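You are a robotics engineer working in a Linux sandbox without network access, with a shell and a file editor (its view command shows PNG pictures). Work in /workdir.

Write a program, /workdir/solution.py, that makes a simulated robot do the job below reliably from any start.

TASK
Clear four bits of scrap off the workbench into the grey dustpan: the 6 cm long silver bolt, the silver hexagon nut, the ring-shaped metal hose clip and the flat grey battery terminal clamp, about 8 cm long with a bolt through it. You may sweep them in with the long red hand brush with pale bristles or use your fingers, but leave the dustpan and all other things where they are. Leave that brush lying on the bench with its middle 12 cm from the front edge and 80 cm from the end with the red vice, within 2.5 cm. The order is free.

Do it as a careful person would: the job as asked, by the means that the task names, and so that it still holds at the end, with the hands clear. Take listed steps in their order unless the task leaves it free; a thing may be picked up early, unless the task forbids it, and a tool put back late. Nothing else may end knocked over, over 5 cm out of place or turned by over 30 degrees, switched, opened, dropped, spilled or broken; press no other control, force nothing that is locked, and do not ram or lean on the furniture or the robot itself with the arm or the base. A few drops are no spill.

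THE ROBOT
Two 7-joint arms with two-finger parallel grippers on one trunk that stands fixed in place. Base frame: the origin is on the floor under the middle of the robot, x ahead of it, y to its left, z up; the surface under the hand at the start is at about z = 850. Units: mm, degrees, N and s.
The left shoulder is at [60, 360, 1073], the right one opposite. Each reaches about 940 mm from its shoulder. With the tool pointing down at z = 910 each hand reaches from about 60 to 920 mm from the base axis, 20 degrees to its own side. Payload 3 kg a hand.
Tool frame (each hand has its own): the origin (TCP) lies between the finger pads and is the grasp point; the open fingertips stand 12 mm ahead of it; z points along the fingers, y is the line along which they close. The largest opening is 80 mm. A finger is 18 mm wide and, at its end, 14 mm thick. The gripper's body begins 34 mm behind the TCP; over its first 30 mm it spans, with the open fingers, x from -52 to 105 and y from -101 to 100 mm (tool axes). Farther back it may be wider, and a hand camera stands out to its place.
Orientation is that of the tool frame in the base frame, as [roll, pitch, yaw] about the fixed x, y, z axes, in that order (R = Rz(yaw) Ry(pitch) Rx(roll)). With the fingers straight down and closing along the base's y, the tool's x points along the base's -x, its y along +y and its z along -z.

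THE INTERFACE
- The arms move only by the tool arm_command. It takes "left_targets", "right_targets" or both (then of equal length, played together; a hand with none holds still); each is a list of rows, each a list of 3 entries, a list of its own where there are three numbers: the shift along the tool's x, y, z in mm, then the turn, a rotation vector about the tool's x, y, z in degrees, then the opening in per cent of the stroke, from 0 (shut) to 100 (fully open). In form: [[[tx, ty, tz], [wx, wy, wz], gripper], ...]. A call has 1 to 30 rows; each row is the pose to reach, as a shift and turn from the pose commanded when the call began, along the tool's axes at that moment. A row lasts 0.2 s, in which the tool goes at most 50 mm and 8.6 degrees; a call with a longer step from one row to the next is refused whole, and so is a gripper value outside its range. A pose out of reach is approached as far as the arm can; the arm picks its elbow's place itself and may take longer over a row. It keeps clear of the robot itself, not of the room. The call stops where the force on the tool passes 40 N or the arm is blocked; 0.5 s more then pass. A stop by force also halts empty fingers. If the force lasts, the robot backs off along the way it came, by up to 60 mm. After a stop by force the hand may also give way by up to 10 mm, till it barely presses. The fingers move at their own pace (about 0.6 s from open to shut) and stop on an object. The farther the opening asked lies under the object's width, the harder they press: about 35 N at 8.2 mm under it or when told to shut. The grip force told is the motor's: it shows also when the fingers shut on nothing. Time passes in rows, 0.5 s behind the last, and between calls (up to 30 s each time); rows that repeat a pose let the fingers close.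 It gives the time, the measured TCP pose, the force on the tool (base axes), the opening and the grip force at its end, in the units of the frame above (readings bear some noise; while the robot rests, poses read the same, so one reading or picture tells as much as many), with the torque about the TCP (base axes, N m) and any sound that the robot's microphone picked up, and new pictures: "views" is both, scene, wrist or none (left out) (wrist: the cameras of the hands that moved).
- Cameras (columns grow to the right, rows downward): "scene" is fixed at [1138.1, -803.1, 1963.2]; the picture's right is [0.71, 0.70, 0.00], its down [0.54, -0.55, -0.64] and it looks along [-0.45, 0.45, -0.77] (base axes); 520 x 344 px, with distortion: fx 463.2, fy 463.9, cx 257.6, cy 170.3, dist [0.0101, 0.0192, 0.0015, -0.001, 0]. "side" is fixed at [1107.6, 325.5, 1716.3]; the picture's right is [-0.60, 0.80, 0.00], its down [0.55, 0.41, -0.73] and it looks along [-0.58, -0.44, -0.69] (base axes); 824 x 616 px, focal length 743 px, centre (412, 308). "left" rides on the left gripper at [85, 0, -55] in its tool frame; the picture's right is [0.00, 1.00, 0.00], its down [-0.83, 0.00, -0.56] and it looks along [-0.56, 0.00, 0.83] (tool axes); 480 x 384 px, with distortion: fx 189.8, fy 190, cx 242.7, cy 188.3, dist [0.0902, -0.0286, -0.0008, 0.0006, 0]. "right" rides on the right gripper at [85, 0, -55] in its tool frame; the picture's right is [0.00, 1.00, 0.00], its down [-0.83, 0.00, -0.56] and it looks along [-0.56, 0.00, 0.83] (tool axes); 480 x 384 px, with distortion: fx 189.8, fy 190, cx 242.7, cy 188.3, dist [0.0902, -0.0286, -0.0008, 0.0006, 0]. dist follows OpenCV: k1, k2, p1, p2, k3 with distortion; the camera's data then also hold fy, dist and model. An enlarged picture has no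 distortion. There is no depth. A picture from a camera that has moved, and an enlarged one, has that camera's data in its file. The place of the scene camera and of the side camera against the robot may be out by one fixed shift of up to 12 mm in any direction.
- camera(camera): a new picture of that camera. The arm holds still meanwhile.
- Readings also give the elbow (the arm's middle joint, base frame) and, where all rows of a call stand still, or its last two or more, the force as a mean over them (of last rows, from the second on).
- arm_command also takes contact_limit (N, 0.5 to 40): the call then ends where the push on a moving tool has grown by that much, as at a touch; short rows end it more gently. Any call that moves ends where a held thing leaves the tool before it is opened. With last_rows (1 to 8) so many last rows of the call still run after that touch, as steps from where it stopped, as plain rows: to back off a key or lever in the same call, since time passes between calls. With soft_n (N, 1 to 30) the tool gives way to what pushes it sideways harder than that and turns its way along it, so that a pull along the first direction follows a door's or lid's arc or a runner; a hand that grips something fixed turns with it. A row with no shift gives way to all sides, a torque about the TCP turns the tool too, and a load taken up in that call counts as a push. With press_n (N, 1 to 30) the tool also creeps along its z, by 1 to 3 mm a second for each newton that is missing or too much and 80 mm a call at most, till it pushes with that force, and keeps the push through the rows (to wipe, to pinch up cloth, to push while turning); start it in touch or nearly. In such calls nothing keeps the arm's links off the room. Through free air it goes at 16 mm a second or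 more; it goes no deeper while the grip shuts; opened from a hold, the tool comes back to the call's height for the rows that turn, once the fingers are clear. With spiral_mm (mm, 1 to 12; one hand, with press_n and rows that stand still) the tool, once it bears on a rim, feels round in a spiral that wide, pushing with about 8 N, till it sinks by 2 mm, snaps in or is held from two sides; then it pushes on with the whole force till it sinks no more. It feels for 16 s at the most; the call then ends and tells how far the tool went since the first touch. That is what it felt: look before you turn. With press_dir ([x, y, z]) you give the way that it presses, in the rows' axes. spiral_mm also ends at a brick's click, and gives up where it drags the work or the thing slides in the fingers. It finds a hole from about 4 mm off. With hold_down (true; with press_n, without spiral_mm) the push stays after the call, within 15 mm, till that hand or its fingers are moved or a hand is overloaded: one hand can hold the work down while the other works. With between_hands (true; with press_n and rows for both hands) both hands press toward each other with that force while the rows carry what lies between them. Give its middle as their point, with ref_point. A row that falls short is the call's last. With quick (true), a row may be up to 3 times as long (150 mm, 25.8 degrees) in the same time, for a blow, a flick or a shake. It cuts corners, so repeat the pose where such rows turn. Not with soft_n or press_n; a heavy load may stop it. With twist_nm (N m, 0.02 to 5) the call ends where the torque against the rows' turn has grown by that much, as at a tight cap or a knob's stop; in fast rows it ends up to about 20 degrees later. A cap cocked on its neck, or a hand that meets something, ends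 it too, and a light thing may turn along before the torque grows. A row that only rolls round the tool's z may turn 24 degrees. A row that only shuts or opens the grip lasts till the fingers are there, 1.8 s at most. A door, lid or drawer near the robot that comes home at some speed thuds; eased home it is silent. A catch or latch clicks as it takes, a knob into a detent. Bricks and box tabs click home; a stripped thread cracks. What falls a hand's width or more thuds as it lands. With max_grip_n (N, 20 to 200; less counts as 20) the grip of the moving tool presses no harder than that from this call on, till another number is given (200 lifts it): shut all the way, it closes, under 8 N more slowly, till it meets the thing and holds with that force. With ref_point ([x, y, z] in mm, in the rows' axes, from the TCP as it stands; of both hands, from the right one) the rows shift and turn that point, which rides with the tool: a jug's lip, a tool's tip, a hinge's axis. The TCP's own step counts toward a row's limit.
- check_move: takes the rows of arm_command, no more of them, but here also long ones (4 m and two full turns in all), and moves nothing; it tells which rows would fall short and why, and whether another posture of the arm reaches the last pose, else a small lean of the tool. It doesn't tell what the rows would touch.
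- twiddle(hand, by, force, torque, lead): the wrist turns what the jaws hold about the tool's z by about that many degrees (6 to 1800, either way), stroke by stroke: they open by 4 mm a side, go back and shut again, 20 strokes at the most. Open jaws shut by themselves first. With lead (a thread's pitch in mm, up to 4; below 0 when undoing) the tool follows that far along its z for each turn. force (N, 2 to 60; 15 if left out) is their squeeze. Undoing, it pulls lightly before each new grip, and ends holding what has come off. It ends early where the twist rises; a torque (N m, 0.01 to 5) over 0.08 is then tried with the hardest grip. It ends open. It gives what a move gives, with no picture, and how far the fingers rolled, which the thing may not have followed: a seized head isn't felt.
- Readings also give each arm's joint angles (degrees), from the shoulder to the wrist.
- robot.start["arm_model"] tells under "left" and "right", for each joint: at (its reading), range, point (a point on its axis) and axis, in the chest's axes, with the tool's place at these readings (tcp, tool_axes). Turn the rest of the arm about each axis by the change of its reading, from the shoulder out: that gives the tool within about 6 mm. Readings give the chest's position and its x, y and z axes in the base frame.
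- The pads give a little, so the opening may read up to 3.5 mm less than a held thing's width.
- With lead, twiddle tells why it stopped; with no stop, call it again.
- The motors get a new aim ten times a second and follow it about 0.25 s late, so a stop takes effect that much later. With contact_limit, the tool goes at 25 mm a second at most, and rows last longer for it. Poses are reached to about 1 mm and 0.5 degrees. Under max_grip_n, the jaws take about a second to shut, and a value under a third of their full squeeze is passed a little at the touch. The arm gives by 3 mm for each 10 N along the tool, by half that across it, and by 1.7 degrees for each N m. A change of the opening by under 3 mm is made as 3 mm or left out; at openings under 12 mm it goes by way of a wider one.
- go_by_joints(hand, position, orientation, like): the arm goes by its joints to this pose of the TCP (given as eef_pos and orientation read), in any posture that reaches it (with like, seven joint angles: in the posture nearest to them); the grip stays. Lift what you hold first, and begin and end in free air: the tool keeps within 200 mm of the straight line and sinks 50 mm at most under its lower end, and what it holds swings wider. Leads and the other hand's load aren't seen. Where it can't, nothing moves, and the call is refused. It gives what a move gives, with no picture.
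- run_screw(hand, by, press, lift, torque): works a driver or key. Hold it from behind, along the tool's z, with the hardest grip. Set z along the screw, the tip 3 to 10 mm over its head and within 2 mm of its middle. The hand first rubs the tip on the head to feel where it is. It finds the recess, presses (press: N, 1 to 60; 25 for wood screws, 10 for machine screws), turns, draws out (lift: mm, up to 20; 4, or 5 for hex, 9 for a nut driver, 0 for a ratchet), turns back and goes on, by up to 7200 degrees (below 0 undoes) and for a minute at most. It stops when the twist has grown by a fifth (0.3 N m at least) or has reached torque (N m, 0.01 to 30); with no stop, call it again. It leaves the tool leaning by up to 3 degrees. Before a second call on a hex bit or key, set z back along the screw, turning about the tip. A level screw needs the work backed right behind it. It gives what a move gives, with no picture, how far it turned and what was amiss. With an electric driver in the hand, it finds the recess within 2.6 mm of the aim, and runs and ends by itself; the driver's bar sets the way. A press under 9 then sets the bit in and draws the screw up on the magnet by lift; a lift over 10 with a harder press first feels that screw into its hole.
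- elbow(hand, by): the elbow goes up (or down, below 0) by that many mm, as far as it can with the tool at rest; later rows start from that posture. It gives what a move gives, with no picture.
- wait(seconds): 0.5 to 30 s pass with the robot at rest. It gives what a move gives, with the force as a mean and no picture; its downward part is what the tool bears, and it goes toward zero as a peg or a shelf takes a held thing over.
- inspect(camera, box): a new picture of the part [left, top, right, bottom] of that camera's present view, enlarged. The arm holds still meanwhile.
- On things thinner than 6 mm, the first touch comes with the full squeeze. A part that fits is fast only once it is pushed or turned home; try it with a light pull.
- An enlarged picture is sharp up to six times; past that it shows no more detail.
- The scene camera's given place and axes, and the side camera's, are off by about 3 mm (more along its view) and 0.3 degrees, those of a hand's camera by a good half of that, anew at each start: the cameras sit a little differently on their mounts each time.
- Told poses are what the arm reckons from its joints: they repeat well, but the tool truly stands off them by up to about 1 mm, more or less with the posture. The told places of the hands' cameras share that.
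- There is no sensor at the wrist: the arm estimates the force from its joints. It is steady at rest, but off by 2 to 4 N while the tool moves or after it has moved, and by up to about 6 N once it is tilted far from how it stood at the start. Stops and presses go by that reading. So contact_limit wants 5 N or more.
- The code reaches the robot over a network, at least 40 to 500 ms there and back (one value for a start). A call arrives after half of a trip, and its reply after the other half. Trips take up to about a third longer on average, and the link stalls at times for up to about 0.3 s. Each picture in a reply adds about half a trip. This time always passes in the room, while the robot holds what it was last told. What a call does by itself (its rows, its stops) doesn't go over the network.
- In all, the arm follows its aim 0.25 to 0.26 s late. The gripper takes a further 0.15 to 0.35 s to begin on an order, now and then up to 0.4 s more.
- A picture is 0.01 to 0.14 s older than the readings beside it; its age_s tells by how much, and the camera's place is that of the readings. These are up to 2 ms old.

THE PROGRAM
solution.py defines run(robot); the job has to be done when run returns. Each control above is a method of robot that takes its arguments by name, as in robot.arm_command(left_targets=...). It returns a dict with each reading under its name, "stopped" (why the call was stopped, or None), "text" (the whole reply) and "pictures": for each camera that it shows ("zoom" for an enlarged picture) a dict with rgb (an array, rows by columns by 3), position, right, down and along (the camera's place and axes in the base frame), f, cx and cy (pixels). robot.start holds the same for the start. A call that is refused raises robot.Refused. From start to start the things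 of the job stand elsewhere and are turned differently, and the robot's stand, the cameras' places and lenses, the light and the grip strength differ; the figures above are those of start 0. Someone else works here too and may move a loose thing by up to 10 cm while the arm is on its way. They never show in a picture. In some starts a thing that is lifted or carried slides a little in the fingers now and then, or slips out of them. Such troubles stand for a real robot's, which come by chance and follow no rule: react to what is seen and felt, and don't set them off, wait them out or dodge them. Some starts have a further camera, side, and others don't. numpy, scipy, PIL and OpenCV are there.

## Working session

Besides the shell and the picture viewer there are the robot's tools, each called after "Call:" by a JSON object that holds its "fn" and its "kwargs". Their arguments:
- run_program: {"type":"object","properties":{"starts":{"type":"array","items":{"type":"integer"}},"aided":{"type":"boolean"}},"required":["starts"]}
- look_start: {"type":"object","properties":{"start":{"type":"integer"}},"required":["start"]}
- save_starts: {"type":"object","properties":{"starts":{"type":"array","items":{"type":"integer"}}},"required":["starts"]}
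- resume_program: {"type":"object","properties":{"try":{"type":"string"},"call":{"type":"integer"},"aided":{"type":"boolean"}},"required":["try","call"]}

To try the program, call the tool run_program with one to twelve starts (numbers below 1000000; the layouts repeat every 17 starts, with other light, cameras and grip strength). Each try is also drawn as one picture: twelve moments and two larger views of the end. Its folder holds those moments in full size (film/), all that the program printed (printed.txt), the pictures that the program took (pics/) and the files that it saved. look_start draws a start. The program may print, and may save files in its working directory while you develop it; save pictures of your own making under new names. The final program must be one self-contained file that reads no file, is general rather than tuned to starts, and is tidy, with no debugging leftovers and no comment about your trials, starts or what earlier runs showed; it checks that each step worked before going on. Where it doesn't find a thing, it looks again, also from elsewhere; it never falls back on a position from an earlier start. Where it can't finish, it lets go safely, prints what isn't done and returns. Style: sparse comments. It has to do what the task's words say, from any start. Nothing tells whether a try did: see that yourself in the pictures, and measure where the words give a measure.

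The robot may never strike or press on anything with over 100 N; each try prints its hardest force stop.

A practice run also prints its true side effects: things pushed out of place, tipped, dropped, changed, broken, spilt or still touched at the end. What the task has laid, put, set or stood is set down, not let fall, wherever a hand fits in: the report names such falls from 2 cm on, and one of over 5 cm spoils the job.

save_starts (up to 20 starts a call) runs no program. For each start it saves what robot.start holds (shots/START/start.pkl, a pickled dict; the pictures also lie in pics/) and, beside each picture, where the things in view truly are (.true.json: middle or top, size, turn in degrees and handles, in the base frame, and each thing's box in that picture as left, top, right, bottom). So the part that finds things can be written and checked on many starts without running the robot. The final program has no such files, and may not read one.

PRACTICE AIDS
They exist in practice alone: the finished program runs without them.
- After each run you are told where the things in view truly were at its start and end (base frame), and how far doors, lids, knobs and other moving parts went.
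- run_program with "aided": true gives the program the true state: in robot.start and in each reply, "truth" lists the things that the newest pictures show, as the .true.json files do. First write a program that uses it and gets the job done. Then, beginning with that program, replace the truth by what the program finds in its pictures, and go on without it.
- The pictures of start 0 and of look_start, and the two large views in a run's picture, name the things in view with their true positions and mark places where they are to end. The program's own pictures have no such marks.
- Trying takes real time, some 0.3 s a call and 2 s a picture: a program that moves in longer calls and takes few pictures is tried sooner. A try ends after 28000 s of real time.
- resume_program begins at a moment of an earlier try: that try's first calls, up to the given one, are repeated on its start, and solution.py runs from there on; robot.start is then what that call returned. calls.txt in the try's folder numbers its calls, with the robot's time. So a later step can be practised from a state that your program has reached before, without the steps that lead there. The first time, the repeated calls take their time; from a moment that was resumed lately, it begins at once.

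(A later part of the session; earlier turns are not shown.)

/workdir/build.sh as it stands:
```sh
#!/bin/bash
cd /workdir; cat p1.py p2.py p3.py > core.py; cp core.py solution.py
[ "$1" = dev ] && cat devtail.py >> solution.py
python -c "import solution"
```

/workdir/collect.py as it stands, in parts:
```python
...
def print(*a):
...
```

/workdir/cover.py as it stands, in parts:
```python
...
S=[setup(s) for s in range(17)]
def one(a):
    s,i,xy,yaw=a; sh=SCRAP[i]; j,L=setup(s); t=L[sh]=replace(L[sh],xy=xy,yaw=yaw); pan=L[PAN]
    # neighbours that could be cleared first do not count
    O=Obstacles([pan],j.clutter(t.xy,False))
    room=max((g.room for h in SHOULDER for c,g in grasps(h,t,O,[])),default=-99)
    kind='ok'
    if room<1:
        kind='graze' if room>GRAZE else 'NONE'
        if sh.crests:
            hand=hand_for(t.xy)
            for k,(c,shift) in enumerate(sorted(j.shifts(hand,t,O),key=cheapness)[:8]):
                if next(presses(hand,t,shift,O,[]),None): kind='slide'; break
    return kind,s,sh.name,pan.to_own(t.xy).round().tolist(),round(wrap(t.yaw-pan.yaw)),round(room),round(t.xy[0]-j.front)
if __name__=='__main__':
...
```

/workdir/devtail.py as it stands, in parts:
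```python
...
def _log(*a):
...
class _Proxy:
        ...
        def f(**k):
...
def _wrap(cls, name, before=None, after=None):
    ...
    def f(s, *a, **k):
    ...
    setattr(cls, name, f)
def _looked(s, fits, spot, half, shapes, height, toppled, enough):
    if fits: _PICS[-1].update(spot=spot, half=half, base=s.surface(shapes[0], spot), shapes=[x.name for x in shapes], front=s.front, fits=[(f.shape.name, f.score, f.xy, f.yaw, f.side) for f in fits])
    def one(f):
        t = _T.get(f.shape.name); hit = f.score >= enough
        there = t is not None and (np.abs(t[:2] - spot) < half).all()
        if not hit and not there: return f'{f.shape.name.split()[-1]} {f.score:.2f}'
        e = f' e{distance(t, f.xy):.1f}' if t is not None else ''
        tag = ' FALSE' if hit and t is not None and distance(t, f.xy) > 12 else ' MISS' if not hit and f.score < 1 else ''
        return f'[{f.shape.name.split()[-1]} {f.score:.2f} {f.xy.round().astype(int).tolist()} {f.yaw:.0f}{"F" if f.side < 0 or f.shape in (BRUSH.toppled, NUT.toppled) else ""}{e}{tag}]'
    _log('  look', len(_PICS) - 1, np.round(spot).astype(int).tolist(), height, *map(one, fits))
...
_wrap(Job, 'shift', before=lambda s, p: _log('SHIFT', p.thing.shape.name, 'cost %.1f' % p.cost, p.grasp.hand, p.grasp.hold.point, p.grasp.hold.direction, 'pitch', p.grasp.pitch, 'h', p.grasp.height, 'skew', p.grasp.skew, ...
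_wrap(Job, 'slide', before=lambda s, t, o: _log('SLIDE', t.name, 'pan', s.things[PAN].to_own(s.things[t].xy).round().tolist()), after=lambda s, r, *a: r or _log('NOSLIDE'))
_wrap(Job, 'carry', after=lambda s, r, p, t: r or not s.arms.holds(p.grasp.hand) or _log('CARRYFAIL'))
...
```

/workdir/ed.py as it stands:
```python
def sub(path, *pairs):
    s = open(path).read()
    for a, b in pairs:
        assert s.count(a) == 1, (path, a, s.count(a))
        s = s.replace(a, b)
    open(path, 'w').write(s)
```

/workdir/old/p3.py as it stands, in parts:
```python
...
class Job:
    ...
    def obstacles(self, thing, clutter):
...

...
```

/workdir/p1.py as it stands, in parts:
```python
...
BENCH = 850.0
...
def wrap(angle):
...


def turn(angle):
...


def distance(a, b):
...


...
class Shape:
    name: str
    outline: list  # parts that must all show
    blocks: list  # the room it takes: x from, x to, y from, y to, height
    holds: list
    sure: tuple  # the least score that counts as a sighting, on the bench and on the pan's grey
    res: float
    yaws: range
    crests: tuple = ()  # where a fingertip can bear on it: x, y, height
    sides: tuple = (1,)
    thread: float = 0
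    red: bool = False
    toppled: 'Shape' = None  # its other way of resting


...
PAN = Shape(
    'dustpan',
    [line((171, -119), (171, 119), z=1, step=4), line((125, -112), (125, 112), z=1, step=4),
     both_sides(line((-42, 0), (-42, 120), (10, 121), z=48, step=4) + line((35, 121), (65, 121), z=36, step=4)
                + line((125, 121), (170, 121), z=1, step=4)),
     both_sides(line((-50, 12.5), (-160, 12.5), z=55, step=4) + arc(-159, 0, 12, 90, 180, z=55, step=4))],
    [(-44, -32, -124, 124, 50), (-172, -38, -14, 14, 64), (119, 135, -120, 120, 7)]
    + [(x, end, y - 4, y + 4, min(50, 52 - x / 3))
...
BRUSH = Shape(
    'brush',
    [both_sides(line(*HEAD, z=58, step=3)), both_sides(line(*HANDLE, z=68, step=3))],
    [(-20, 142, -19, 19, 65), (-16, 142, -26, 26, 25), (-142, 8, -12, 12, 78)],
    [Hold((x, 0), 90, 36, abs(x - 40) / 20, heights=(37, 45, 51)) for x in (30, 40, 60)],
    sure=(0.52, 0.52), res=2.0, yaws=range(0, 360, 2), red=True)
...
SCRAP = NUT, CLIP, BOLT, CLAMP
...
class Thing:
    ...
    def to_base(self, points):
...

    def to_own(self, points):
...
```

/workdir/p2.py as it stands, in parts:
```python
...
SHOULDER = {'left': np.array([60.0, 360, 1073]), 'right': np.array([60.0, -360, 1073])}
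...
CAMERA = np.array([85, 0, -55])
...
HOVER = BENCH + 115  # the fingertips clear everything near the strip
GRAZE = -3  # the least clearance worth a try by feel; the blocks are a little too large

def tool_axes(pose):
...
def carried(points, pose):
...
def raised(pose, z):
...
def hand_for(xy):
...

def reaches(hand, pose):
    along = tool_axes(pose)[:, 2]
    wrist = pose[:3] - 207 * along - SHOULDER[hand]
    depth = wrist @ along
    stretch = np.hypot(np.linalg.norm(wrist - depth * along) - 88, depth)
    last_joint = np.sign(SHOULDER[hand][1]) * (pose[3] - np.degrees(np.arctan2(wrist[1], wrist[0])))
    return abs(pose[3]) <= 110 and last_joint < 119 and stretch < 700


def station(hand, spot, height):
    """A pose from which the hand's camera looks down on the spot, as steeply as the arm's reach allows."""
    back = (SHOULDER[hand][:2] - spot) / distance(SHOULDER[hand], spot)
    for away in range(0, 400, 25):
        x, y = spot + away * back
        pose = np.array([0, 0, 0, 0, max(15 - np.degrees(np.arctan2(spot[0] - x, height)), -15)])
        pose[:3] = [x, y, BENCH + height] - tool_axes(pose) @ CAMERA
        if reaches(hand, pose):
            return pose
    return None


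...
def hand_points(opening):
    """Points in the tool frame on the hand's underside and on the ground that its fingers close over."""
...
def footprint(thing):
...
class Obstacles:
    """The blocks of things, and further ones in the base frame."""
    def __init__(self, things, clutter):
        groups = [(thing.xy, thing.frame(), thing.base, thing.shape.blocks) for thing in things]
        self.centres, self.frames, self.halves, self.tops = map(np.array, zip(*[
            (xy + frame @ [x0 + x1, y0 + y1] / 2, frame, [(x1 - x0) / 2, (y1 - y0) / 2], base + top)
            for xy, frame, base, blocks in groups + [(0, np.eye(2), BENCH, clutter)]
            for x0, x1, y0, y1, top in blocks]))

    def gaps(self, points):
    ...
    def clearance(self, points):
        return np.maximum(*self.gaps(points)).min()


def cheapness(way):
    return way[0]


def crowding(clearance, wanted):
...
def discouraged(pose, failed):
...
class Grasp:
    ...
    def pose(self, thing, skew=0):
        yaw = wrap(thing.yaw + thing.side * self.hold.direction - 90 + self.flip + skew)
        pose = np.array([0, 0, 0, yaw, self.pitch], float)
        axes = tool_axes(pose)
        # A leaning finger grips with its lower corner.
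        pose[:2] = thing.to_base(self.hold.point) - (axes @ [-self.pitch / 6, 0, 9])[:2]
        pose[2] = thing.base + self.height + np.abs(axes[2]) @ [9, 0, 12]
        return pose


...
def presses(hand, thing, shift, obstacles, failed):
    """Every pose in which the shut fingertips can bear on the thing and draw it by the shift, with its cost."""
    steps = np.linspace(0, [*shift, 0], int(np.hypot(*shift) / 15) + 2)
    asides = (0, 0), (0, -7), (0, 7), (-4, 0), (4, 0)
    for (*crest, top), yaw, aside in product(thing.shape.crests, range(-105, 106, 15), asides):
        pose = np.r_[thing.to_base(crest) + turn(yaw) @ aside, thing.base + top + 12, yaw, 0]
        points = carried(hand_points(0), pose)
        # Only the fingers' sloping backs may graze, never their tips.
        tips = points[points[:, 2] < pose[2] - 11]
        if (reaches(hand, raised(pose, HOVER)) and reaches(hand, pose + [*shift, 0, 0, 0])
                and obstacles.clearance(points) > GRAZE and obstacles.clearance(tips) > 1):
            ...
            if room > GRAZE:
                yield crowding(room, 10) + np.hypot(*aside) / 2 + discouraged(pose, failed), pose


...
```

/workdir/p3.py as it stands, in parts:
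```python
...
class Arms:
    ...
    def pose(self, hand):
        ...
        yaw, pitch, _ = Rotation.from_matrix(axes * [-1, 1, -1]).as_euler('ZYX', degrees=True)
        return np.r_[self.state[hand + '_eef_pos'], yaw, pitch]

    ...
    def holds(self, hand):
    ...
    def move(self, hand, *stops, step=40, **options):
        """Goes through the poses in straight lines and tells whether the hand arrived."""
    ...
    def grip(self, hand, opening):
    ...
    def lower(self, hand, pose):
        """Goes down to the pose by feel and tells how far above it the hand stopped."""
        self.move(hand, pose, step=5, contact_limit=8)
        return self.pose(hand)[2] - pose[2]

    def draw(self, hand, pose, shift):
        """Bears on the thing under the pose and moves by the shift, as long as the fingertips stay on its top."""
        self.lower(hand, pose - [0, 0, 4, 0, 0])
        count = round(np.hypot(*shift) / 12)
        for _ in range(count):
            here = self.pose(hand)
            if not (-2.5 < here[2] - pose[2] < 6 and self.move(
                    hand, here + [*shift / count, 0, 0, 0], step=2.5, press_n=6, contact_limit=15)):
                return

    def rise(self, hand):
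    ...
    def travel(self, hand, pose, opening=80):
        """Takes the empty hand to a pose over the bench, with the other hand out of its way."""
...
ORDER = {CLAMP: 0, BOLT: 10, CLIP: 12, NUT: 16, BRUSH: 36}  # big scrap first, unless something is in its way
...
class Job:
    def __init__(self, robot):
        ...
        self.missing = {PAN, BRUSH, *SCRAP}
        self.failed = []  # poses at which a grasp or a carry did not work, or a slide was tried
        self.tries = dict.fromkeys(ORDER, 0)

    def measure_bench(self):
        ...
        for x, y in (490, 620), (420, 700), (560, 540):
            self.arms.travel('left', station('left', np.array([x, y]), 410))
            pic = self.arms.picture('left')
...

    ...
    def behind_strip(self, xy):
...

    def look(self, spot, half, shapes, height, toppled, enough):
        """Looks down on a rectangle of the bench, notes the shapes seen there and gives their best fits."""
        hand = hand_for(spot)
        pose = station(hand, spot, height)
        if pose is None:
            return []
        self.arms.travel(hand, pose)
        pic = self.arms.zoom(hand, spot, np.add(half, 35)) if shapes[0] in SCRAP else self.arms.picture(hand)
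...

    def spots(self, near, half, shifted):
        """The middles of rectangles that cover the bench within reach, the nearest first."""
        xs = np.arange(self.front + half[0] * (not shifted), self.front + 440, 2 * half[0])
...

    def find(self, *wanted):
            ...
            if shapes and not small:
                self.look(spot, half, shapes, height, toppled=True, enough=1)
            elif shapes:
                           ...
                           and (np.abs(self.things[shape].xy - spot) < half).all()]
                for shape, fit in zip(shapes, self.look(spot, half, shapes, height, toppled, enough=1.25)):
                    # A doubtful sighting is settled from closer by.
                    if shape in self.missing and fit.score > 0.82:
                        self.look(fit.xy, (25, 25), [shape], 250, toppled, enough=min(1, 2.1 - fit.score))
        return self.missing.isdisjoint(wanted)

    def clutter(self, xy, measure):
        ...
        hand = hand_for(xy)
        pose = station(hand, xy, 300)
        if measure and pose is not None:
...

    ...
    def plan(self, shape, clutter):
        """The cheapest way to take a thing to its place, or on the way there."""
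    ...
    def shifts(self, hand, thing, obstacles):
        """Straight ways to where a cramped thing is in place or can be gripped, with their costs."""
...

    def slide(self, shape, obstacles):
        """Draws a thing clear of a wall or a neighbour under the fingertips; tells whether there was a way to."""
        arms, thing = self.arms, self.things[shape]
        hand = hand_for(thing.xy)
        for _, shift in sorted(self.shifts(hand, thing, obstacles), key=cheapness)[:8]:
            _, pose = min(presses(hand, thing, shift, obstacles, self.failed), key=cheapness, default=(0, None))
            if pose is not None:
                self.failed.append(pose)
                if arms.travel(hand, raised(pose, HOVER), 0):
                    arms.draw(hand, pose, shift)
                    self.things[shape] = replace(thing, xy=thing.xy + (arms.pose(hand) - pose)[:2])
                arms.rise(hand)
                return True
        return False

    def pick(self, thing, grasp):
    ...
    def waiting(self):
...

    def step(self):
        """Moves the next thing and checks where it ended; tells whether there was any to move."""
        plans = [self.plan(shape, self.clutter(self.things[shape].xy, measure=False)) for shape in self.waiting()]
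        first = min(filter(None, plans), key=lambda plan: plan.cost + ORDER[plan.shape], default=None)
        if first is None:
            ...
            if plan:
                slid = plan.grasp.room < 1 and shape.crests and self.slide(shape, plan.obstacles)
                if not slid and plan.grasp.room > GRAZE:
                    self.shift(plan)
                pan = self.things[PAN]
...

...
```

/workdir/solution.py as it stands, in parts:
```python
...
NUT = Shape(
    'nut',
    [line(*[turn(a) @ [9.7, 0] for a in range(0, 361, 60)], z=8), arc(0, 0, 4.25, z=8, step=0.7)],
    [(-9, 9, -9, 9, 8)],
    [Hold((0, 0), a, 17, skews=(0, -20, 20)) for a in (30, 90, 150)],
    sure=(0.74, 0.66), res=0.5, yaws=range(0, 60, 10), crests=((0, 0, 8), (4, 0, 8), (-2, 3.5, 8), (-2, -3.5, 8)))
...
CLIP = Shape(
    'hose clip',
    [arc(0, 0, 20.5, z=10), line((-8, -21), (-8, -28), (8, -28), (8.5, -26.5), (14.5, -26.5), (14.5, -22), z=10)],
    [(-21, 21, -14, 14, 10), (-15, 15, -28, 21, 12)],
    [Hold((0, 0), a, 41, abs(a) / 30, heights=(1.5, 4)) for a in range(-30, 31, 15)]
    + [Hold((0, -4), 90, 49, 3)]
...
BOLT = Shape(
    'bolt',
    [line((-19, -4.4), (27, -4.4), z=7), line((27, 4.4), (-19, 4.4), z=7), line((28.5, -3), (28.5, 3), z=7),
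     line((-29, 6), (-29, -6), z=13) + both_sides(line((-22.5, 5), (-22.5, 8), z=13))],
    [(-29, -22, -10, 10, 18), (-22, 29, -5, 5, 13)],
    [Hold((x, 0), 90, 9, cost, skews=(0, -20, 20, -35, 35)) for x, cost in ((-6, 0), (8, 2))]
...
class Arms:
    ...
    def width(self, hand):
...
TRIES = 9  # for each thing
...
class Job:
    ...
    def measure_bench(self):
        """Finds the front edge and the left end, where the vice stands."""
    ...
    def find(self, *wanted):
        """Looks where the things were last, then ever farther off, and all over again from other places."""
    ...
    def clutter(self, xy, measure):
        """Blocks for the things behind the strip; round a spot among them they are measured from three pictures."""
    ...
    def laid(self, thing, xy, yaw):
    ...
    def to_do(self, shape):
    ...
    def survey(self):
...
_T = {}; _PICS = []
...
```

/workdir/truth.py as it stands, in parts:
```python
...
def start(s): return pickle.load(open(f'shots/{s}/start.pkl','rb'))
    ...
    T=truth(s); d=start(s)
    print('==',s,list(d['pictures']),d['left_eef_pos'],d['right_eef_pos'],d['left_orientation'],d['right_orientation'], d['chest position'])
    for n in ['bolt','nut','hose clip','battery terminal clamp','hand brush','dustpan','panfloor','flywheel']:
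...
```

```bash
cd /workdir && python - <<'E'
from ed import sub
sub('p1.py',
("    blocks: list  # the room it takes: x from, x to, y from, y to, height\n",
 "    blocks: list  # the room it takes: x from, x to, y from, y to, height and, if it overhangs, its underside\n"),
("(-172, -38, -14, 14, 64),", "(-172, -38, -14, 14, 64, 34),"))
sub('p2.py',
("GRAZE = -3  #", "STOOP = 42  # the pitch at which the fingertips reach under the pan's handle\nGRAZE = -3  #"),
("def reaches(hand, pose):\n", "def reaches(hand, pose, most_yaw=110):\n"),
("return abs(pose[3]) <= 110 and last_joint < 119 and stretch < 700",
 "return abs(pose[3]) <= most_yaw and -200 < last_joint < 119 and stretch < 700"),
('''def station(hand, spot, height):
    """A pose from which the hand's camera looks down on the spot, as steeply as the arm's reach allows."""
    back = (SHOULDER[hand][:2] - spot) / distance(SHOULDER[hand], spot)
    for away in range(0, 400, 25):
        x, y = spot + away * back
        pose = np.array([0, 0, 0, 0, max(15 - np.degrees(np.arctan2(spot[0] - x, height)), -15)])
        pose[:3] = [x, y, BENCH + height] - tool_axes(pose) @ CAMERA
        if reaches(hand, pose):
            return pose
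    return None
''','''def looking(spot, eye, height):
    """The pose that holds the hand's camera over eye with the spot in view."""
    pose = np.array([0, 0, 0, 0, max(15 - np.degrees(np.arctan2(spot[0] - eye[0], height)), -15)])
    pose[:3] = [*eye, BENCH + height] - tool_axes(pose) @ CAMERA
    return pose


def station(spot, height):
    """A pose that looks down on the spot as steeply as the arm's reach allows, or None."""
    hand = hand_for(spot)
    back = (SHOULDER[hand][:2] - spot) / distance(SHOULDER[hand], spot)
    poses = (looking(spot, spot + away * back, height) for away in range(0, 400, 25))
    return next((pose for pose in poses if reaches(hand, pose)), None)


def gripping(xy, z, yaw, pitch):
    """The pose that grips at xy with the fingers' lowest corner at z; a leaning finger grips with that corner."""
    axes = tool_axes([0, 0, 0, yaw, pitch])
    return np.r_[xy - (axes @ [-pitch / 6, 0, 9])[:2], z + np.abs(axes[2]) @ [9, 0, 12], yaw, pitch]
'''),
('''        self.centres, self.frames, self.halves, self.tops = map(np.array, zip(*[
            (xy + frame @ [x0 + x1, y0 + y1] / 2, frame, [(x1 - x0) / 2, (y1 - y0) / 2], base + top)
            for xy, frame, base, blocks in groups + [(0, np.eye(2), BENCH, clutter)]
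            for x0, x1, y0, y1, top in blocks]))
''','''        self.centres, self.frames, self.halves, self.tops, self.undersides = map(np.array, zip(*[
            (xy + frame @ [x0 + x1, y0 + y1] / 2, frame, [(x1 - x0) / 2, (y1 - y0) / 2], base + top,
             base + underside[0] if underside else 0)
            for xy, frame, base, blocks in groups + [(0, np.eye(2), BENCH, clutter)]
            for x0, x1, y0, y1, top, *underside in blocks]))
'''),
('''        return np.maximum(*self.gaps(points)).min()
''','''        return np.maximum(*self.gaps(points)).min()

    def level_clearance(self, points):
        """The clearance of points that come in from the side, and so may pass under a block."""
        return np.max([*self.gaps(points), self.undersides[:, None] - points[:, 2]], 0).min()
'''),
('''        pose = np.array([0, 0, 0, yaw, self.pitch], float)
        axes = tool_axes(pose)
        # A leaning finger grips with its lower corner.
        pose[:2] = thing.to_base(self.hold.point) - (axes @ [-self.pitch / 6, 0, 9])[:2]
        pose[2] = thing.base + self.height + np.abs(axes[2]) @ [9, 0, 12]
        return pose
''','''        return gripping(thing.to_base(self.hold.point), thing.base + self.height, yaw, self.pitch)
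'''),
('''                yield crowding(room, 10) + np.hypot(*aside) / 2 + discouraged(pose, failed), pose
''','''                yield 4 + crowding(room, 10) + np.hypot(*aside) / 2 + discouraged(pose, failed), pose, 0


def pinches(hand, thing, shift, obstacles, failed):
    """Every pose and opening in which the stooping hand can run in against the shift and pinch the thing."""
    yaw = unwound(hand, np.degrees(np.arctan2(shift[1], shift[0])))
    back, across = ((footprint(thing)[:, :2] - thing.xy) @ turn(yaw)).T
    for short in 0, 0.3, 0.6:
        passed = across[back > short * back.max() - 10]
        opening = min(80, np.ptp(passed) + 22)
        point = thing.xy + turn(yaw) @ [short * back.max(), (passed.min() + passed.max()) / 2]
        inner = gripping(point, thing.base + 2.5, yaw, STOOP)
        outer = inner + [*shift, 0, 0, 0]
        if np.ptp(passed) < 68 and all(reaches(hand, pose, 215) for pose in (inner, outer, raised(outer, HOVER))):
            points = hand_points(opening)
            room = min(obstacles.clearance(carried(points, outer)),
                       *(obstacles.level_clearance(carried(points, pose)) for pose in np.linspace(inner, outer, 8)))
            if room > GRAZE:
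                yield 10 * short + crowding(room, 10) + discouraged(inner, failed), inner, opening
'''),
('''def reaches(hand, pose, most_yaw=110):
''','''def unwound(hand, yaw):
    """The same yaw within the one turn that the hand's wrist has, which is longer toward the other hand."""
    middle = -45 * np.sign(SHOULDER[hand][1])
    return middle + wrap(yaw - middle)


def reaches(hand, pose, most_yaw=110):
'''),
('''    """Every pose in which the shut fingertips can bear on the thing and draw it by the shift, with its cost."""''',
 '''    """Every pose and opening in which the shut fingertips can bear on the thing and draw it by the shift."""'''))
sub('p3.py',
("return np.r_[self.state[hand + '_eef_pos'], yaw, pitch]", "return np.r_[self.state[hand + '_eef_pos'], unwound(hand, yaw), pitch]"),
('''    def draw(self, hand, pose, shift):
        """Bears on the thing under the pose and moves by the shift, as long as the fingertips stay on its top."""
        self.lower(hand, pose - [0, 0, 4, 0, 0])
        count = round(np.hypot(*shift) / 12)
        for _ in range(count):
            here = self.pose(hand)
            if not (-2.5 < here[2] - pose[2] < 6 and self.move(
                    hand, here + [*shift / count, 0, 0, 0], step=2.5, press_n=6, contact_limit=15)):
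                return
''','''    def slide(self, hand, pose, shift):
        """Bears on the thing under the pose and draws it by the shift as long as the fingertips stay on its top."""
        if not self.travel(hand, raised(pose, HOVER), 0):
            return 0
        self.lower(hand, pose - [0, 0, 4, 0, 0])
        count = round(np.hypot(*shift) / 12)
        for _ in range(count):
            here = self.pose(hand)
            if not (-2.5 < here[2] - pose[2] < 6 and self.move(
                    hand, here + [*shift / count, 0, 0, 0], step=2.5, press_n=6, contact_limit=15)):
                break
        return (self.pose(hand) - pose)[:2]

    def pull(self, hand, pose, shift, opening):
        """Runs in low to the pose, pinches the thing there and draws it out by the shift."""
        outer = pose + [*shift, 0, 0, 0]
        if not (self.travel(hand, raised(outer, HOVER), opening) and self.lower(hand, outer) < 4):
            return 0
        self.lower(hand, pose)
        self.grip(hand, 0)
        self.lower(hand, outer)
        drawn = (self.pose(hand) - pose)[:2] * self.holds(hand)
        self.grip(hand, opening)
        self.move(hand, outer, step=10)
        return drawn
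'''),
('''        """Goes down to the pose by feel and tells how far above it the hand stopped."""''',
 '''        """Goes to the pose by feel and tells how far above it the hand stopped."""'''),
("station('left', np.array([x, y]), 410)", "station(np.array([x, y]), 410)"),
('''    def look(self, spot, half, shapes, height, toppled, enough):
        """Looks down on a rectangle of the bench, notes the shapes seen there and gives their best fits."""
        hand = hand_for(spot)
        pose = station(hand, spot, height)
        if pose is None:
            return []
''','''    def look(self, spot, half, shapes, pose, toppled, enough):
        """Looks at a rectangle of the bench, notes the shapes seen there and gives their best fits."""
        if pose is None:
            return []
        hand = hand_for(spot)
'''),
('''    def spots(self, near, half, shifted):
''','''    def peek(self, spot, half, shapes):
        """Looks from low down at what the pan's handle hides of a rectangle."""
        if shapes and PAN in self.things:
            handle = self.things[PAN].to_base([-112, 0])
            if (np.abs(handle - spot) < half).all():
                self.look(handle, (40, 75), shapes, looking(handle, handle - [250, 0], 180), toppled=False, enough=1)

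    def spots(self, near, half, shifted):
'''),
("self.look(spot, half, shapes, height, toppled=True, enough=1)", "self.look(spot, half, shapes, station(spot, height), toppled=True, enough=1)"),
('''                for shape, fit in zip(shapes, self.look(spot, half, shapes, height, toppled, enough=1.25)):
''','''                fits = self.look(spot, half, shapes, station(spot, height), toppled, enough=1.25)
                for shape, fit in zip(shapes, fits):
'''),
('''                        self.look(fit.xy, (25, 25), [shape], 250, toppled, enough=min(1, 2.1 - fit.score))
''','''                        self.look(fit.xy, (25, 25), [shape], station(fit.xy, 250), toppled, min(1, 2.1 - fit.score))
                if last or toppled:
                    self.peek(spot, half, [shape for shape in shapes if shape in self.missing])
'''),
("pose = station(hand, xy, 300)", "pose = station(xy, 300)"),
('''    def slide(self, shape, obstacles):
        """Draws a thing clear of a wall or a neighbour under the fingertips; tells whether there was a way to."""
        arms, thing = self.arms, self.things[shape]
        hand = hand_for(thing.xy)
        for _, shift in sorted(self.shifts(hand, thing, obstacles), key=cheapness)[:8]:
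            _, pose = min(presses(hand, thing, shift, obstacles, self.failed), key=cheapness, default=(0, None))
            if pose is not None:
                self.failed.append(pose)
                if arms.travel(hand, raised(pose, HOVER), 0):
                    arms.draw(hand, pose, shift)
                    self.things[shape] = replace(thing, xy=thing.xy + (arms.pose(hand) - pose)[:2])
                arms.rise(hand)
                return True
        return False
''','''    def free(self, shape, obstacles):
        """Draws a thing clear of a wall, a neighbour or the pan's handle; tells whether there was a way to."""
        arms, thing = self.arms, self.things[shape]
        hand = hand_for(thing.xy)
        means = (presses,) if self.behind_strip(thing.xy) else (presses, pinches)
        ways = [(cost + more, pose, shift, opening)
                for cost, shift in sorted(self.shifts(hand, thing, obstacles), key=cheapness)[:20]
                for poses in means for more, pose, opening in poses(hand, thing, shift, obstacles, self.failed)]
        if ways:
            _, pose, shift, opening = min(ways, key=cheapness)
            self.failed.append(pose)
            drawn = arms.pull(hand, pose, shift, opening) if opening else arms.slide(hand, pose, shift)
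            self.things[shape] = replace(thing, xy=thing.xy + drawn)
            arms.rise(hand)
        return bool(ways)
'''),
('''                slid = plan.grasp.room < 1 and shape.crests and self.slide(shape, plan.obstacles)
                if not slid and plan.grasp.room > GRAZE:
''','''                freed = plan.grasp.room < 1 and shape in SCRAP and self.free(shape, plan.obstacles)
                if not freed and plan.grasp.room > GRAZE:
'''),
('''    def step(self):
''','''    def rank(self, plan):
        """The brush comes last, unless it is in the way of scrap."""
        if plan.shape is not BRUSH:
            return plan.cost + ORDER[plan.shape]
        brush = Obstacles([plan.thing], [])
        gaps = [brush.clearance(footprint(self.things[shape])) for shape in self.waiting() if shape in SCRAP]
        return plan.cost + (ORDER[BRUSH] if min(gaps, default=0) < 100 else 1000)

    def step(self):
'''),
("key=lambda plan: plan.cost + ORDER[plan.shape], default=None)", "key=self.rank, default=None)"),
("or a slide was tried", "or a thing was drawn"))
sub('devtail.py',
("def _looked(s, fits, spot, half, shapes, height, toppled, enough):\n", "def _looked(s, fits, spot, half, shapes, pose, toppled, enough):\n    height = None if pose is None else round(carried(CAMERA, pose)[2] - BENCH)\n"),
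("""_wrap(Job, 'slide', before=lambda s, t, o: _log('SLIDE', t.name,""", """_wrap(Arms, 'slide', before=lambda s, h, p, sh: _log('DRAW', h, p.round().tolist(), sh.round().tolist()))
_wrap(Arms, 'pull', before=lambda s, h, p, sh, o: _log('PULL', h, p.round().tolist(), sh.round().tolist(), round(o)))
_wrap(Job, 'free', before=lambda s, t, o: _log('SLIDE', t.name,"""))
sub('cover.py',
('''        if sh.crests:
            hand=hand_for(t.xy)
            for k,(c,shift) in enumerate(sorted(j.shifts(hand,t,O),key=cheapness)[:8]):
                if next(presses(hand,t,shift,O,[]),None): kind='slide'; break
''','''        hand=hand_for(t.xy); t0=time.time()
        W=[(c+m,p,shift,o) for c,shift in sorted(j.shifts(hand,t,O),key=cheapness)[:20] for f in (presses,pinches) for m,p,o in f(hand,t,shift,O,[])]
        if W:
            c,p,shift,o=min(W,key=cheapness); kind='pull' if o else 'slide'
            return kind,s,sh.name,pan.to_own(t.xy).round().tolist(),round(wrap(t.yaw-pan.yaw)),round(room),'c',round(c),'tcp',pan.to_own(p[:2]).round().tolist(),'yaw',round(p[3]),shift.round().tolist(),round(o),round(time.time()-t0)
'''))
E
./build.sh dev && timeout 560 python cover.py 1200
```

```text
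Counter({'ok': 1184, 'pull': 15, 'NONE': 1}) 133.43304562568665
('NONE', 6, 'bolt', [-130.0, 0.0], -103, -13, 150)
('pull', 4, 'nut', [-184.0, -7.0], -141, 0, 'c', 3, 'tcp', [-185.0, -7.0], 'yaw', 90, [0.0, 70.0], 47, 5)
('pull', 4, 'nut', [-179.0, 5.0], -103, -5, 'c', 3, 'tcp', [-180.0, 5.0], 'yaw', 90, [0.0, 70.0], 44, 5)
('pull', 4, 'nut', [-162.0, 21.0], -145, -5, 'c', 4, 'tcp', [-162.0, 22.0], 'yaw', 0, [30.0, 0.0], 47, 4)
('pull', 6, 'bolt', [-176.0, 17.0], -81, 0, 'c', 4, 'tcp', [-171.0, 21.0], 'yaw', 30, [26.0, 15.0], 49, 4)
('pull', 6, 'bolt', [-154.0, 10.0], -72, -11, 'c', 14, 'tcp', [-160.0, 11.0], 'yaw', 0, [70.0, 0.0], 47, 3)
('pull', 6, 'bolt', [-123.0, 16.0], -46, -11, 'c', 29, 'tcp', [-138.0, 29.0], 'yaw', 30, [26.0, 15.0], 43, 3)
('pull', 6, 'nut', [-184.0, 14.0], 145, 0, 'c', 3, 'tcp', [-185.0, 14.0], 'yaw', 90, [0.0, 70.0], 47, 5)
('pull', 6, 'nut', [-166.0, -20.0], 122, -6, 'c', 3, 'tcp', [-166.0, -20.0], 'yaw', 150, [-61.0, 35.0], 46, 4)
('pull', 6, 'nut', [-164.0, -47.0], 98, 1, 'c', 2, 'tcp', [-165.0, -48.0], 'yaw', 150, [-26.0, 15.0], 47, 5)
('pull', 6, 'nut', [-160.0, 2.0], 144, -13, 'c', 10, 'tcp', [-169.0, 2.0], 'yaw', 90, [0.0, 70.0], 47, 4)
('pull', 6, 'nut', [-156.0, -51.0], 96, 1, 'c', 2, 'tcp', [-156.0, -52.0], 'yaw', 150, [-26.0, 15.0], 47, 4)
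('pull', 6, 'nut', [-151.0, -47.0], 95, 1, 'c', 3, 'tcp', [-152.0, -48.0], 'yaw', 150, [-26.0, 15.0], 47, 4)
('pull', 6, 'nut', [-117.0, -25.0], 98, -9, 'c', 26, 'tcp', [-121.0, -32.0], 'yaw', 150, [-61.0, 35.0], 47, 4)
('pull', 16, 'bolt', [-179.0, -11.0], -59, -5, 'c', 5, 'tcp', [-179.0, -7.0], 'yaw', 90, [0.0, 130.0], 73, 4)
('pull', 16, 'bolt', [-161.0, -2.0], -69, -13, 'c', 10, 'tcp', [-156.0, -12.0], 'yaw', 180, [-70.0, 0.0], 42, 3)
```

```bash
cd /workdir && cat > cmap.py <<'E'
from cover import *
def cell(a):
    s,i,xy,yaw=a; pan=S[s][1][PAN]
    return one((s,i,pan.to_base(xy),pan.yaw+yaw))[0]
if __name__=='__main__':
    xs=range(-180,-59,20); ys=(-45,-30,-15,0,15,30,45); s=int(sys.argv[1]); P=Pool(2)
    T=[]
    for i,yaw in eval(sys.argv[2]):
        Rr=P.map(cell,[(s,i,(x,y),yaw) for x in xs for y in ys],1)
        T.append([f'{SCRAP[i].name[-4:]}{yaw:<4}']+[''.join({'ok':'.','pull':'p','slide':'s','graze':'g','NONE':'#'}[k] for k in Rr[r*7:r*7+7])+' ' for r in range(len(xs))])
    for row,x in zip(zip(*T),['',*xs]): print(f'{x:>5}','   '.join(row))
E
time timeout 570 python cmap.py 6 "[(0,10),(2,90),(2,-90),(2,0),(2,45),(1,0)]"
```

```text
      nut10     bolt90     bolt-90    bolt0      bolt45     clip0   
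 -180 .pppp..    .ppp...    .pppp..    .......    ...pp..    ..ppp.. 
 -160 ppppp..    .pppp..    .pppp..    ppppp..    ppppp..    .pppp.. 
 -140 ppp#p..    .ppps..    .ppp#..    ppp#p..    ppppsss    .ppp#.. 
 -120 pp###ss    ppp#ss.    ppp##ss    ppp#pss    ppp#sss    .pp##.. 
 -100 gg###ss    ss##sss    ss###ss    ss###ss    ss##sss    p#####g 
  -80 #####ss    ss##sss    ss###ss    ss###ss    ss##sss    gg###gg 
  -60 #####ss    ss####s    ss###ss    ss###ss    ss####s    ######g 
real	7m19.915s
user	13m4.928s
sys	1m17.930s
```

```bash
cd /workdir && ./build.sh dev
```

```text
(no output)
```

Call:
{"fn": "resume_program", "kwargs": {"try": "034_start3406", "call": 91, "aided": true}}

```text
start 3406: the program ran to its end; ended at 462 s after 101 calls; force stops 0; side effects: none; picture: runs/039_start3406/film.png
truly, at the start (base frame, mm): bolt middle [491.0, 2.0, 859.0], turned -160.0 degrees; dustpan top [510.0, -250.0, 855.0], turned -90.0 degrees; nut middle [431.0, -12.0, 854.0], turned 32.0 degrees; hose clip middle [462.0, 105.0, 856.0], turned -40.0 degrees; battery terminal clamp middle [732.0, -258.0, 859.0], turned -98.0 degrees; hand brush middle [581.0, 337.0, 889.0], turned -90.0 degrees; workbench top top [880.0, -20.0, 850.0], turned -90.0 degrees; small washer middle [674.0, 310.0, 853.0], turned -90.0 degrees; cover bolt middle [670.0, 186.0, 884.0], turned -90.0 degrees; cover bolt middle [759.0, 275.0, 884.0], turned -90.0 degrees; purple battery pack release button middle [773.0, 366.0, 895.0], slid to -0.0 (shut 0.0, open 3.0); black card end middle [715.0, 318.0, 853.0], turned to 0.0 degrees (shut 0.0, open 150.0); dustpan middle [510.0, -212.0, 882.0], turned -90.0 degrees; flattened wiper sleeve middle [780.0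, 316.0, 853.0], turned -90.0 degrees; purple battery pack middle [819.0, 356.0, 878.0], turned -102.0 degrees; plastic tag middle [681.0, -119.0, 851.0], turned -90.0 degrees
truly, at the end (base frame, mm): bolt middle [558.0, -226.0, 862.0], turned -106.0 degrees; dustpan top [510.0, -250.0, 855.0], turned -90.0 degrees; nut middle [509.0, -276.0, 858.0], turned 16.0 degrees; hose clip middle [570.0, -283.0, 860.0], turned -47.0 degrees; battery terminal clamp middle [448.0, -259.0, 860.0], turned -82.0 degrees; hand brush middle [484.0, 167.0, 889.0], turned -90.0 degrees; workbench top top [880.0, -20.0, 850.0], turned -90.0 degrees; spare purple pack release button middle [703.0, -502.0, 892.0], slid to -0.0 (shut 0.0, open 3.0); parts scale tare button middle [689.0, 570.0, 869.0], slid to -0.0 (shut 0.0, open 2.0); sponge middle [710.0, -610.0, 866.0]; small washer middle [674.0, 310.0, 853.0], turned -90.0 degrees; spare purple pack middle [750.0, -495.0, 875.0], turned -82.0 degrees
truly, parts that move: purple battery pack release button slides from 0 (shut) to 3 (open) mm: -0 at the start, -0 to -0 on the way, -0 at the end; black card end turns from 0 (shut) to 150 (open) degrees: 0 at the start, 0 to 0 on the way, 0 at the end; terminal clamp bolt turns from 0 (shut) to 720 (open) degrees: -0 at the start, -0 to -0 on the way, -0 at the end; round cream release button slides from 0 (shut) to 4 (open) mm: -0 at the start, -0 to -0 on the way, -0 at the end; spare purple pack release button slides from 0 (shut) to 3 (open) mm: -0 at the start, -0 to -0 on the way, -0 at the end; parts scale tare button slides from 0 (shut) to 2 (open) mm: -0 at the start, -0 to -0 on the way, -0 at the end; vice jaw slides from 0 (shut) to 80 (open) mm: 0 at the start, 0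 to 0 on the way, 0 at the end; black card end turns from 0 (shut) to 150 (open) degrees: 0 at the start, 0 to 0 on the way, 0 at the end
Done: the scrap is in the dustpan and the brush is at its place.
```

```bash
cd /workdir && grep -n "bolt [01]" runs/039_start3406/log.txt | cut -c1-170 | head; awk '/^SLIDE/{f=1} f' runs/039_start3406/log.txt | cut -c1-170 | head -36
```

```text
14:  look 3 [545, -80] 340 nut 0.62 clip 0.47 [bolt 0.84 [500, -52] -163 e2.4 MISS] clamp 0.69
16:  look 4 [500, -52] 250 [bolt 1.27 [500, -50] -159 e0.9]
45:  look 17 [500, -50] 340 [bolt 1.34 [500, -51] -161 e1.4]
65:  look 19 [429, -51] 340 [bolt 1.79 [431, -57] 178 e2.6]
68:  look 20 [431, -57] 340 [bolt 1.91 [431, -57] 178 e2.7]
SLIDE bolt pan [-162.0, -13.0]
PULL right [499.0, -55.0, 867.0, 180.0, 42.0] [-70.0, -0.0] 43
    336.7 r 24  [444, -54, 1026] [-180, -39, -21] w 43.0 0.1 F [-0.2, 1.7, 1.0]  
    338.3 r 5  [429, -55, 965] [180, -42, 0] w 43.0 0.0 F [-0.6, 0.0, 1.8]  
    342.9 r 20 g [429, -55, 867] [-180, -42, 0] w 43.0 0.1 F [-0.4, 0.7, 1.6]  
    346.3 r 14 g [499, -54, 868] [-180, -42, 0] w 43.0 0.1 F [0.3, 0.4, -0.3]  
      TRUTH bolt [499.0, -50.0, 850.0, -164.0, 867.0] -> [501.0, -54.0, 849.0, 177.0, 868.0] tilt 3
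    348.1 r 3  [499, -54, 868] [180, -42, 0] w 8.6 33.5 F [0.9, 0.9, 1.7]  
      TRUTH bolt [501.0, -54.0, 849.0, 177.0, 868.0] -> [430.0, -55.0, 849.0, 178.0, 868.0] tilt 3
    351.6 r 15 g [429, -55, 868] [-180, -42, 0] w 8.6 33.4 F [2.0, 1.5, 3.7]  
    353.2 r 3  [429, -55, 867] [-180, -42, 0] w 43.6 0.0 F [1.2, 1.2, 0.9]  
    354.0 r 1  [428, -55, 867] [180, -42, 0] w 43.6 0.0 F [1.0, 0.9, 0.9]  
    355.4 r 4  [429, -55, 964] [180, -42, 0] w 43.6 0.1 F [0.6, 1.1, 0.3]  
 find ['dustpan']
    360.8 r 24  [554, -183, 1137] [180, -20, -147] w 79.6 0.1 F [-0.5, 1.2, -0.4]  
    362.5 r 6  [580, -213, 1165] [-180, -15, -180] w 79.6 0.1 F [0.0, 1.6, 0.4]  
  look 18 [512, -213] 390 [dustpan 1.38 [511, -214] -90 e2.8]
 find ['bolt']
    366.4 r 7  [497, -51, 1115] [-180, -15, -180] w 79.6 0.1 F [-0.8, 0.8, 0.7]  
  look 19 [429, -51] 340 [bolt 1.79 [431, -57] 178 e2.6]
 find ['bolt']
    370.4 r 3  [499, -57, 1115] [180, -15, 180] w 79.6 0.0 F [-0.6, 2.3, 0.2]  
  look 20 [431, -57] 340 [bolt 1.91 [431, -57] 178 e2.7]
SHIFT bolt cost 9.6 right (-6, 0) 90 pitch -15 h 1.5 skew 0 [437.0, -58.0, 865.0, -2.0, -15.0] -> pan [10.0, 48.0] [561.0, -219.0, 869.0, 75.0, -15.0]
    376.0 r 8  [437, -58, 966] [-180, 15, 178] w 29.1 0.1 F [-0.2, 1.1, 0.2]  
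    380.8 r 21 g [437, -58, 866] [180, 15, 178] w 29.1 0.1 F [0.5, 0.8, 1.0]  
      TRUTH bolt [430.0, -55.0, 850.0, 178.0, 867.0] -> [430.0, -58.0, 850.0, 176.0, 868.0] tilt 1
    382.5 r 3  [437, -58, 866] [180, 15, 178] w 8.5 33.2 F [0.7, 0.5, 0.9]  
      TRUTH bolt [430.0, -58.0, 850.0, 176.0, 868.0] -> [430.0, -57.0, 867.0, 176.0, 885.0] tilt 1
    384.0 r 2  [437, -58, 883] [180, 15, 178] w 8.5 33.0 F [0.5, 0.3, -0.9]  
      TRUTH bolt [430.0, -57.0, 867.0, 176.0, 885.0] -> [558.0, -225.0, 871.0, -106.0, 889.0] tilt 1
    387.8 r 16  [561, -218, 887] [180, 15, -105] w 8.6 33.4 F [-0.1, -0.5, 1.4]  
      TRUTH bolt [558.0, -225.0, 871.0, -106.0, 889.0] -> [558.0, -226.0, 853.0, -106.0, 871.0] tilt 1
    389.1 r 4 g [561, -219, 870] [180, 15, -105] w 8.6 33.1 F [0.3, 0.2, 0.9]  
    390.7 r 3  [561, -219, 870] [-180, 15, -105] w 22.6 0.0 F [0.7, 0.1, 0.6]  
    392.2 r 4  [561, -219, 965] [180, 15, -105] w 22.6 0.0 F [-0.1, -0.4, -0.2]  
```

View /workdir/runs/039_start3406/film.png

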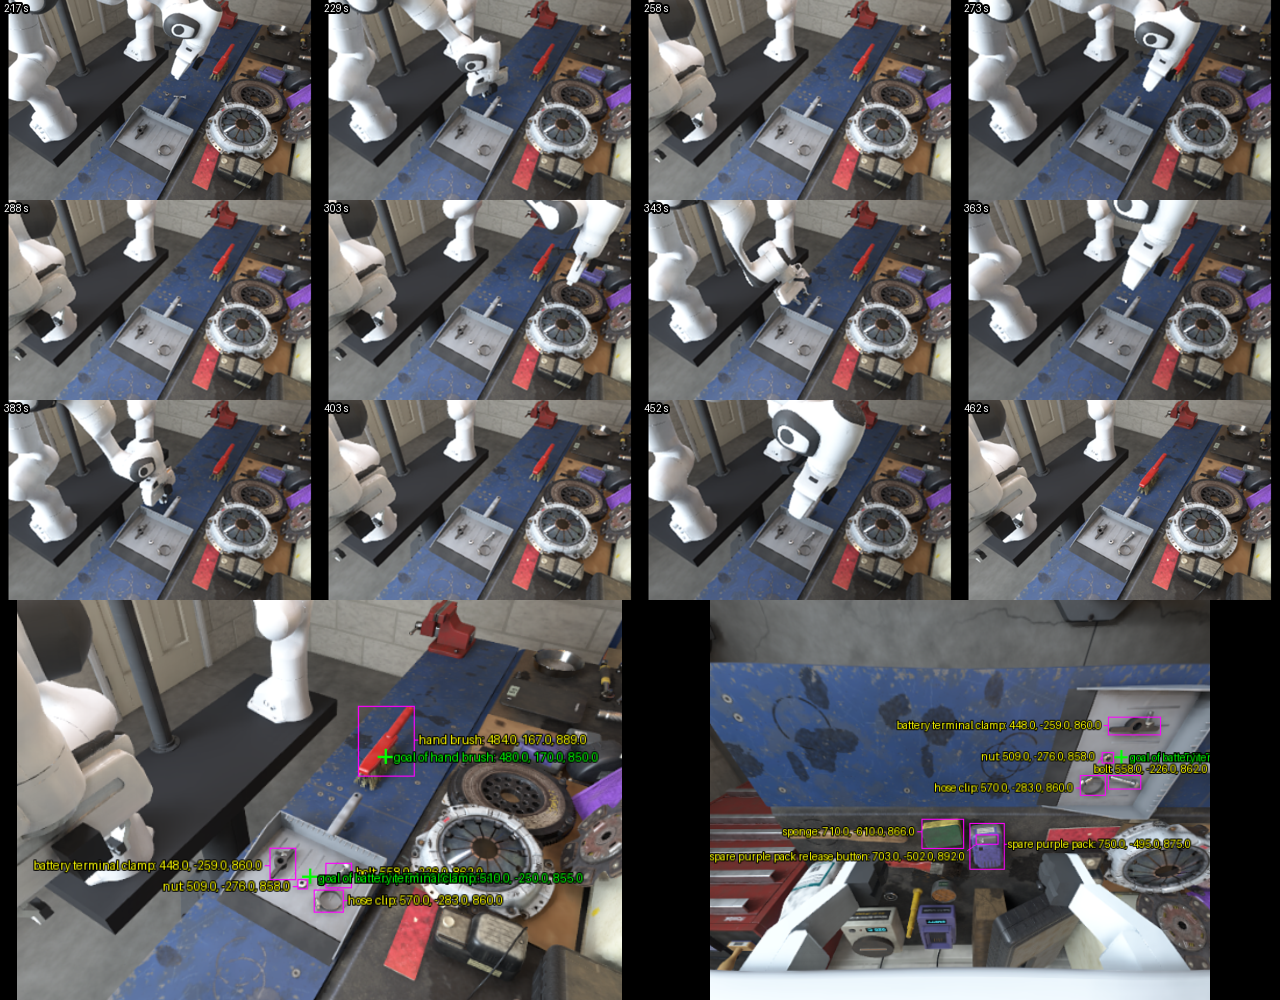

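```bash
cd /workdir && cat > exp6.py <<'E'
def _plant(self, shape, x, y, yaw):
    a = self.arms; pan = self.things[PAN]
    near = -np.sign((pan.frame() @ [0, 1])[0])
    keep = Job.pan_targets
    def staging(s, thing, obstacles):
        for f in (0, 180): yield 0, s.laid(thing, pan.to_base([x, near * 72]), pan.yaw + yaw + f)
    Job.pan_targets = staging
    for _ in range(4):
        self.find(shape)
        if distance(self.things[shape].xy, pan.to_base([x, near * 72])) < 12: break
        self.shift(self.plan(shape, self.clutter(self.things[shape].xy, False)))
    Job.pan_targets = keep
    t = self.things[shape]; hand = hand_for(t.xy)
    back = pan.frame() @ [0, near]; hy = unwound(hand, np.degrees(np.arctan2(back[1], back[0])))
    goal = pan.to_base([x, -near * y]); short = max(0, y + 3) if shape is not NUT else 0
    p = gripping(t.xy + short * back, 852.5, hy, STOOP); q = gripping(goal + short * back, 852.5, hy, STOOP)
    op = 45 if shape is NUT else 80
    a.travel(hand, raised(p, HOVER), op); a.lower(hand, p); a.grip(hand, 0); a.lower(hand, q); a.grip(hand, min(80, a.width(hand) + 20)); a.move(hand, p, step=10); a.rise(hand)
    _log('PLANTED', shape.name, pan.to_own(_T[shape.name][:2]).round().tolist(), round(wrap(_T[shape.name][3] - pan.yaw)))
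def work(self):
    self.measure_bench(); self.survey()
    rng = np.random.default_rng(int(abs(self.arms.robot.start['right_eef_pos'][0] * 10)))
    order = dict(ORDER); full = Job.waiting
    for shape in sorted((NUT, BOLT, CLIP), key=lambda s: distance(self.things[s].xy, self.things[PAN].xy)):
        _plant(self, shape, rng.uniform(-172, -152), rng.uniform(-14, 4), rng.choice([0, 90, 20, 65]) if shape is BOLT else rng.uniform(0, 360))
        Job.waiting = lambda s: [shape] if s.to_do(shape) and s.tries[shape] < TRIES else []
        while self.step(): pass
        _log('RESULT', shape.name, 'tries', self.tries[shape], 'ok' if not self.to_do(shape) and shape not in self.missing else 'FAIL', self.things[PAN].to_own(_T[shape.name][:2]).round().tolist())
Job.work = work
E
./build.sh dev && cat exp6.py >> solution.py
```

```text
(no output)
```

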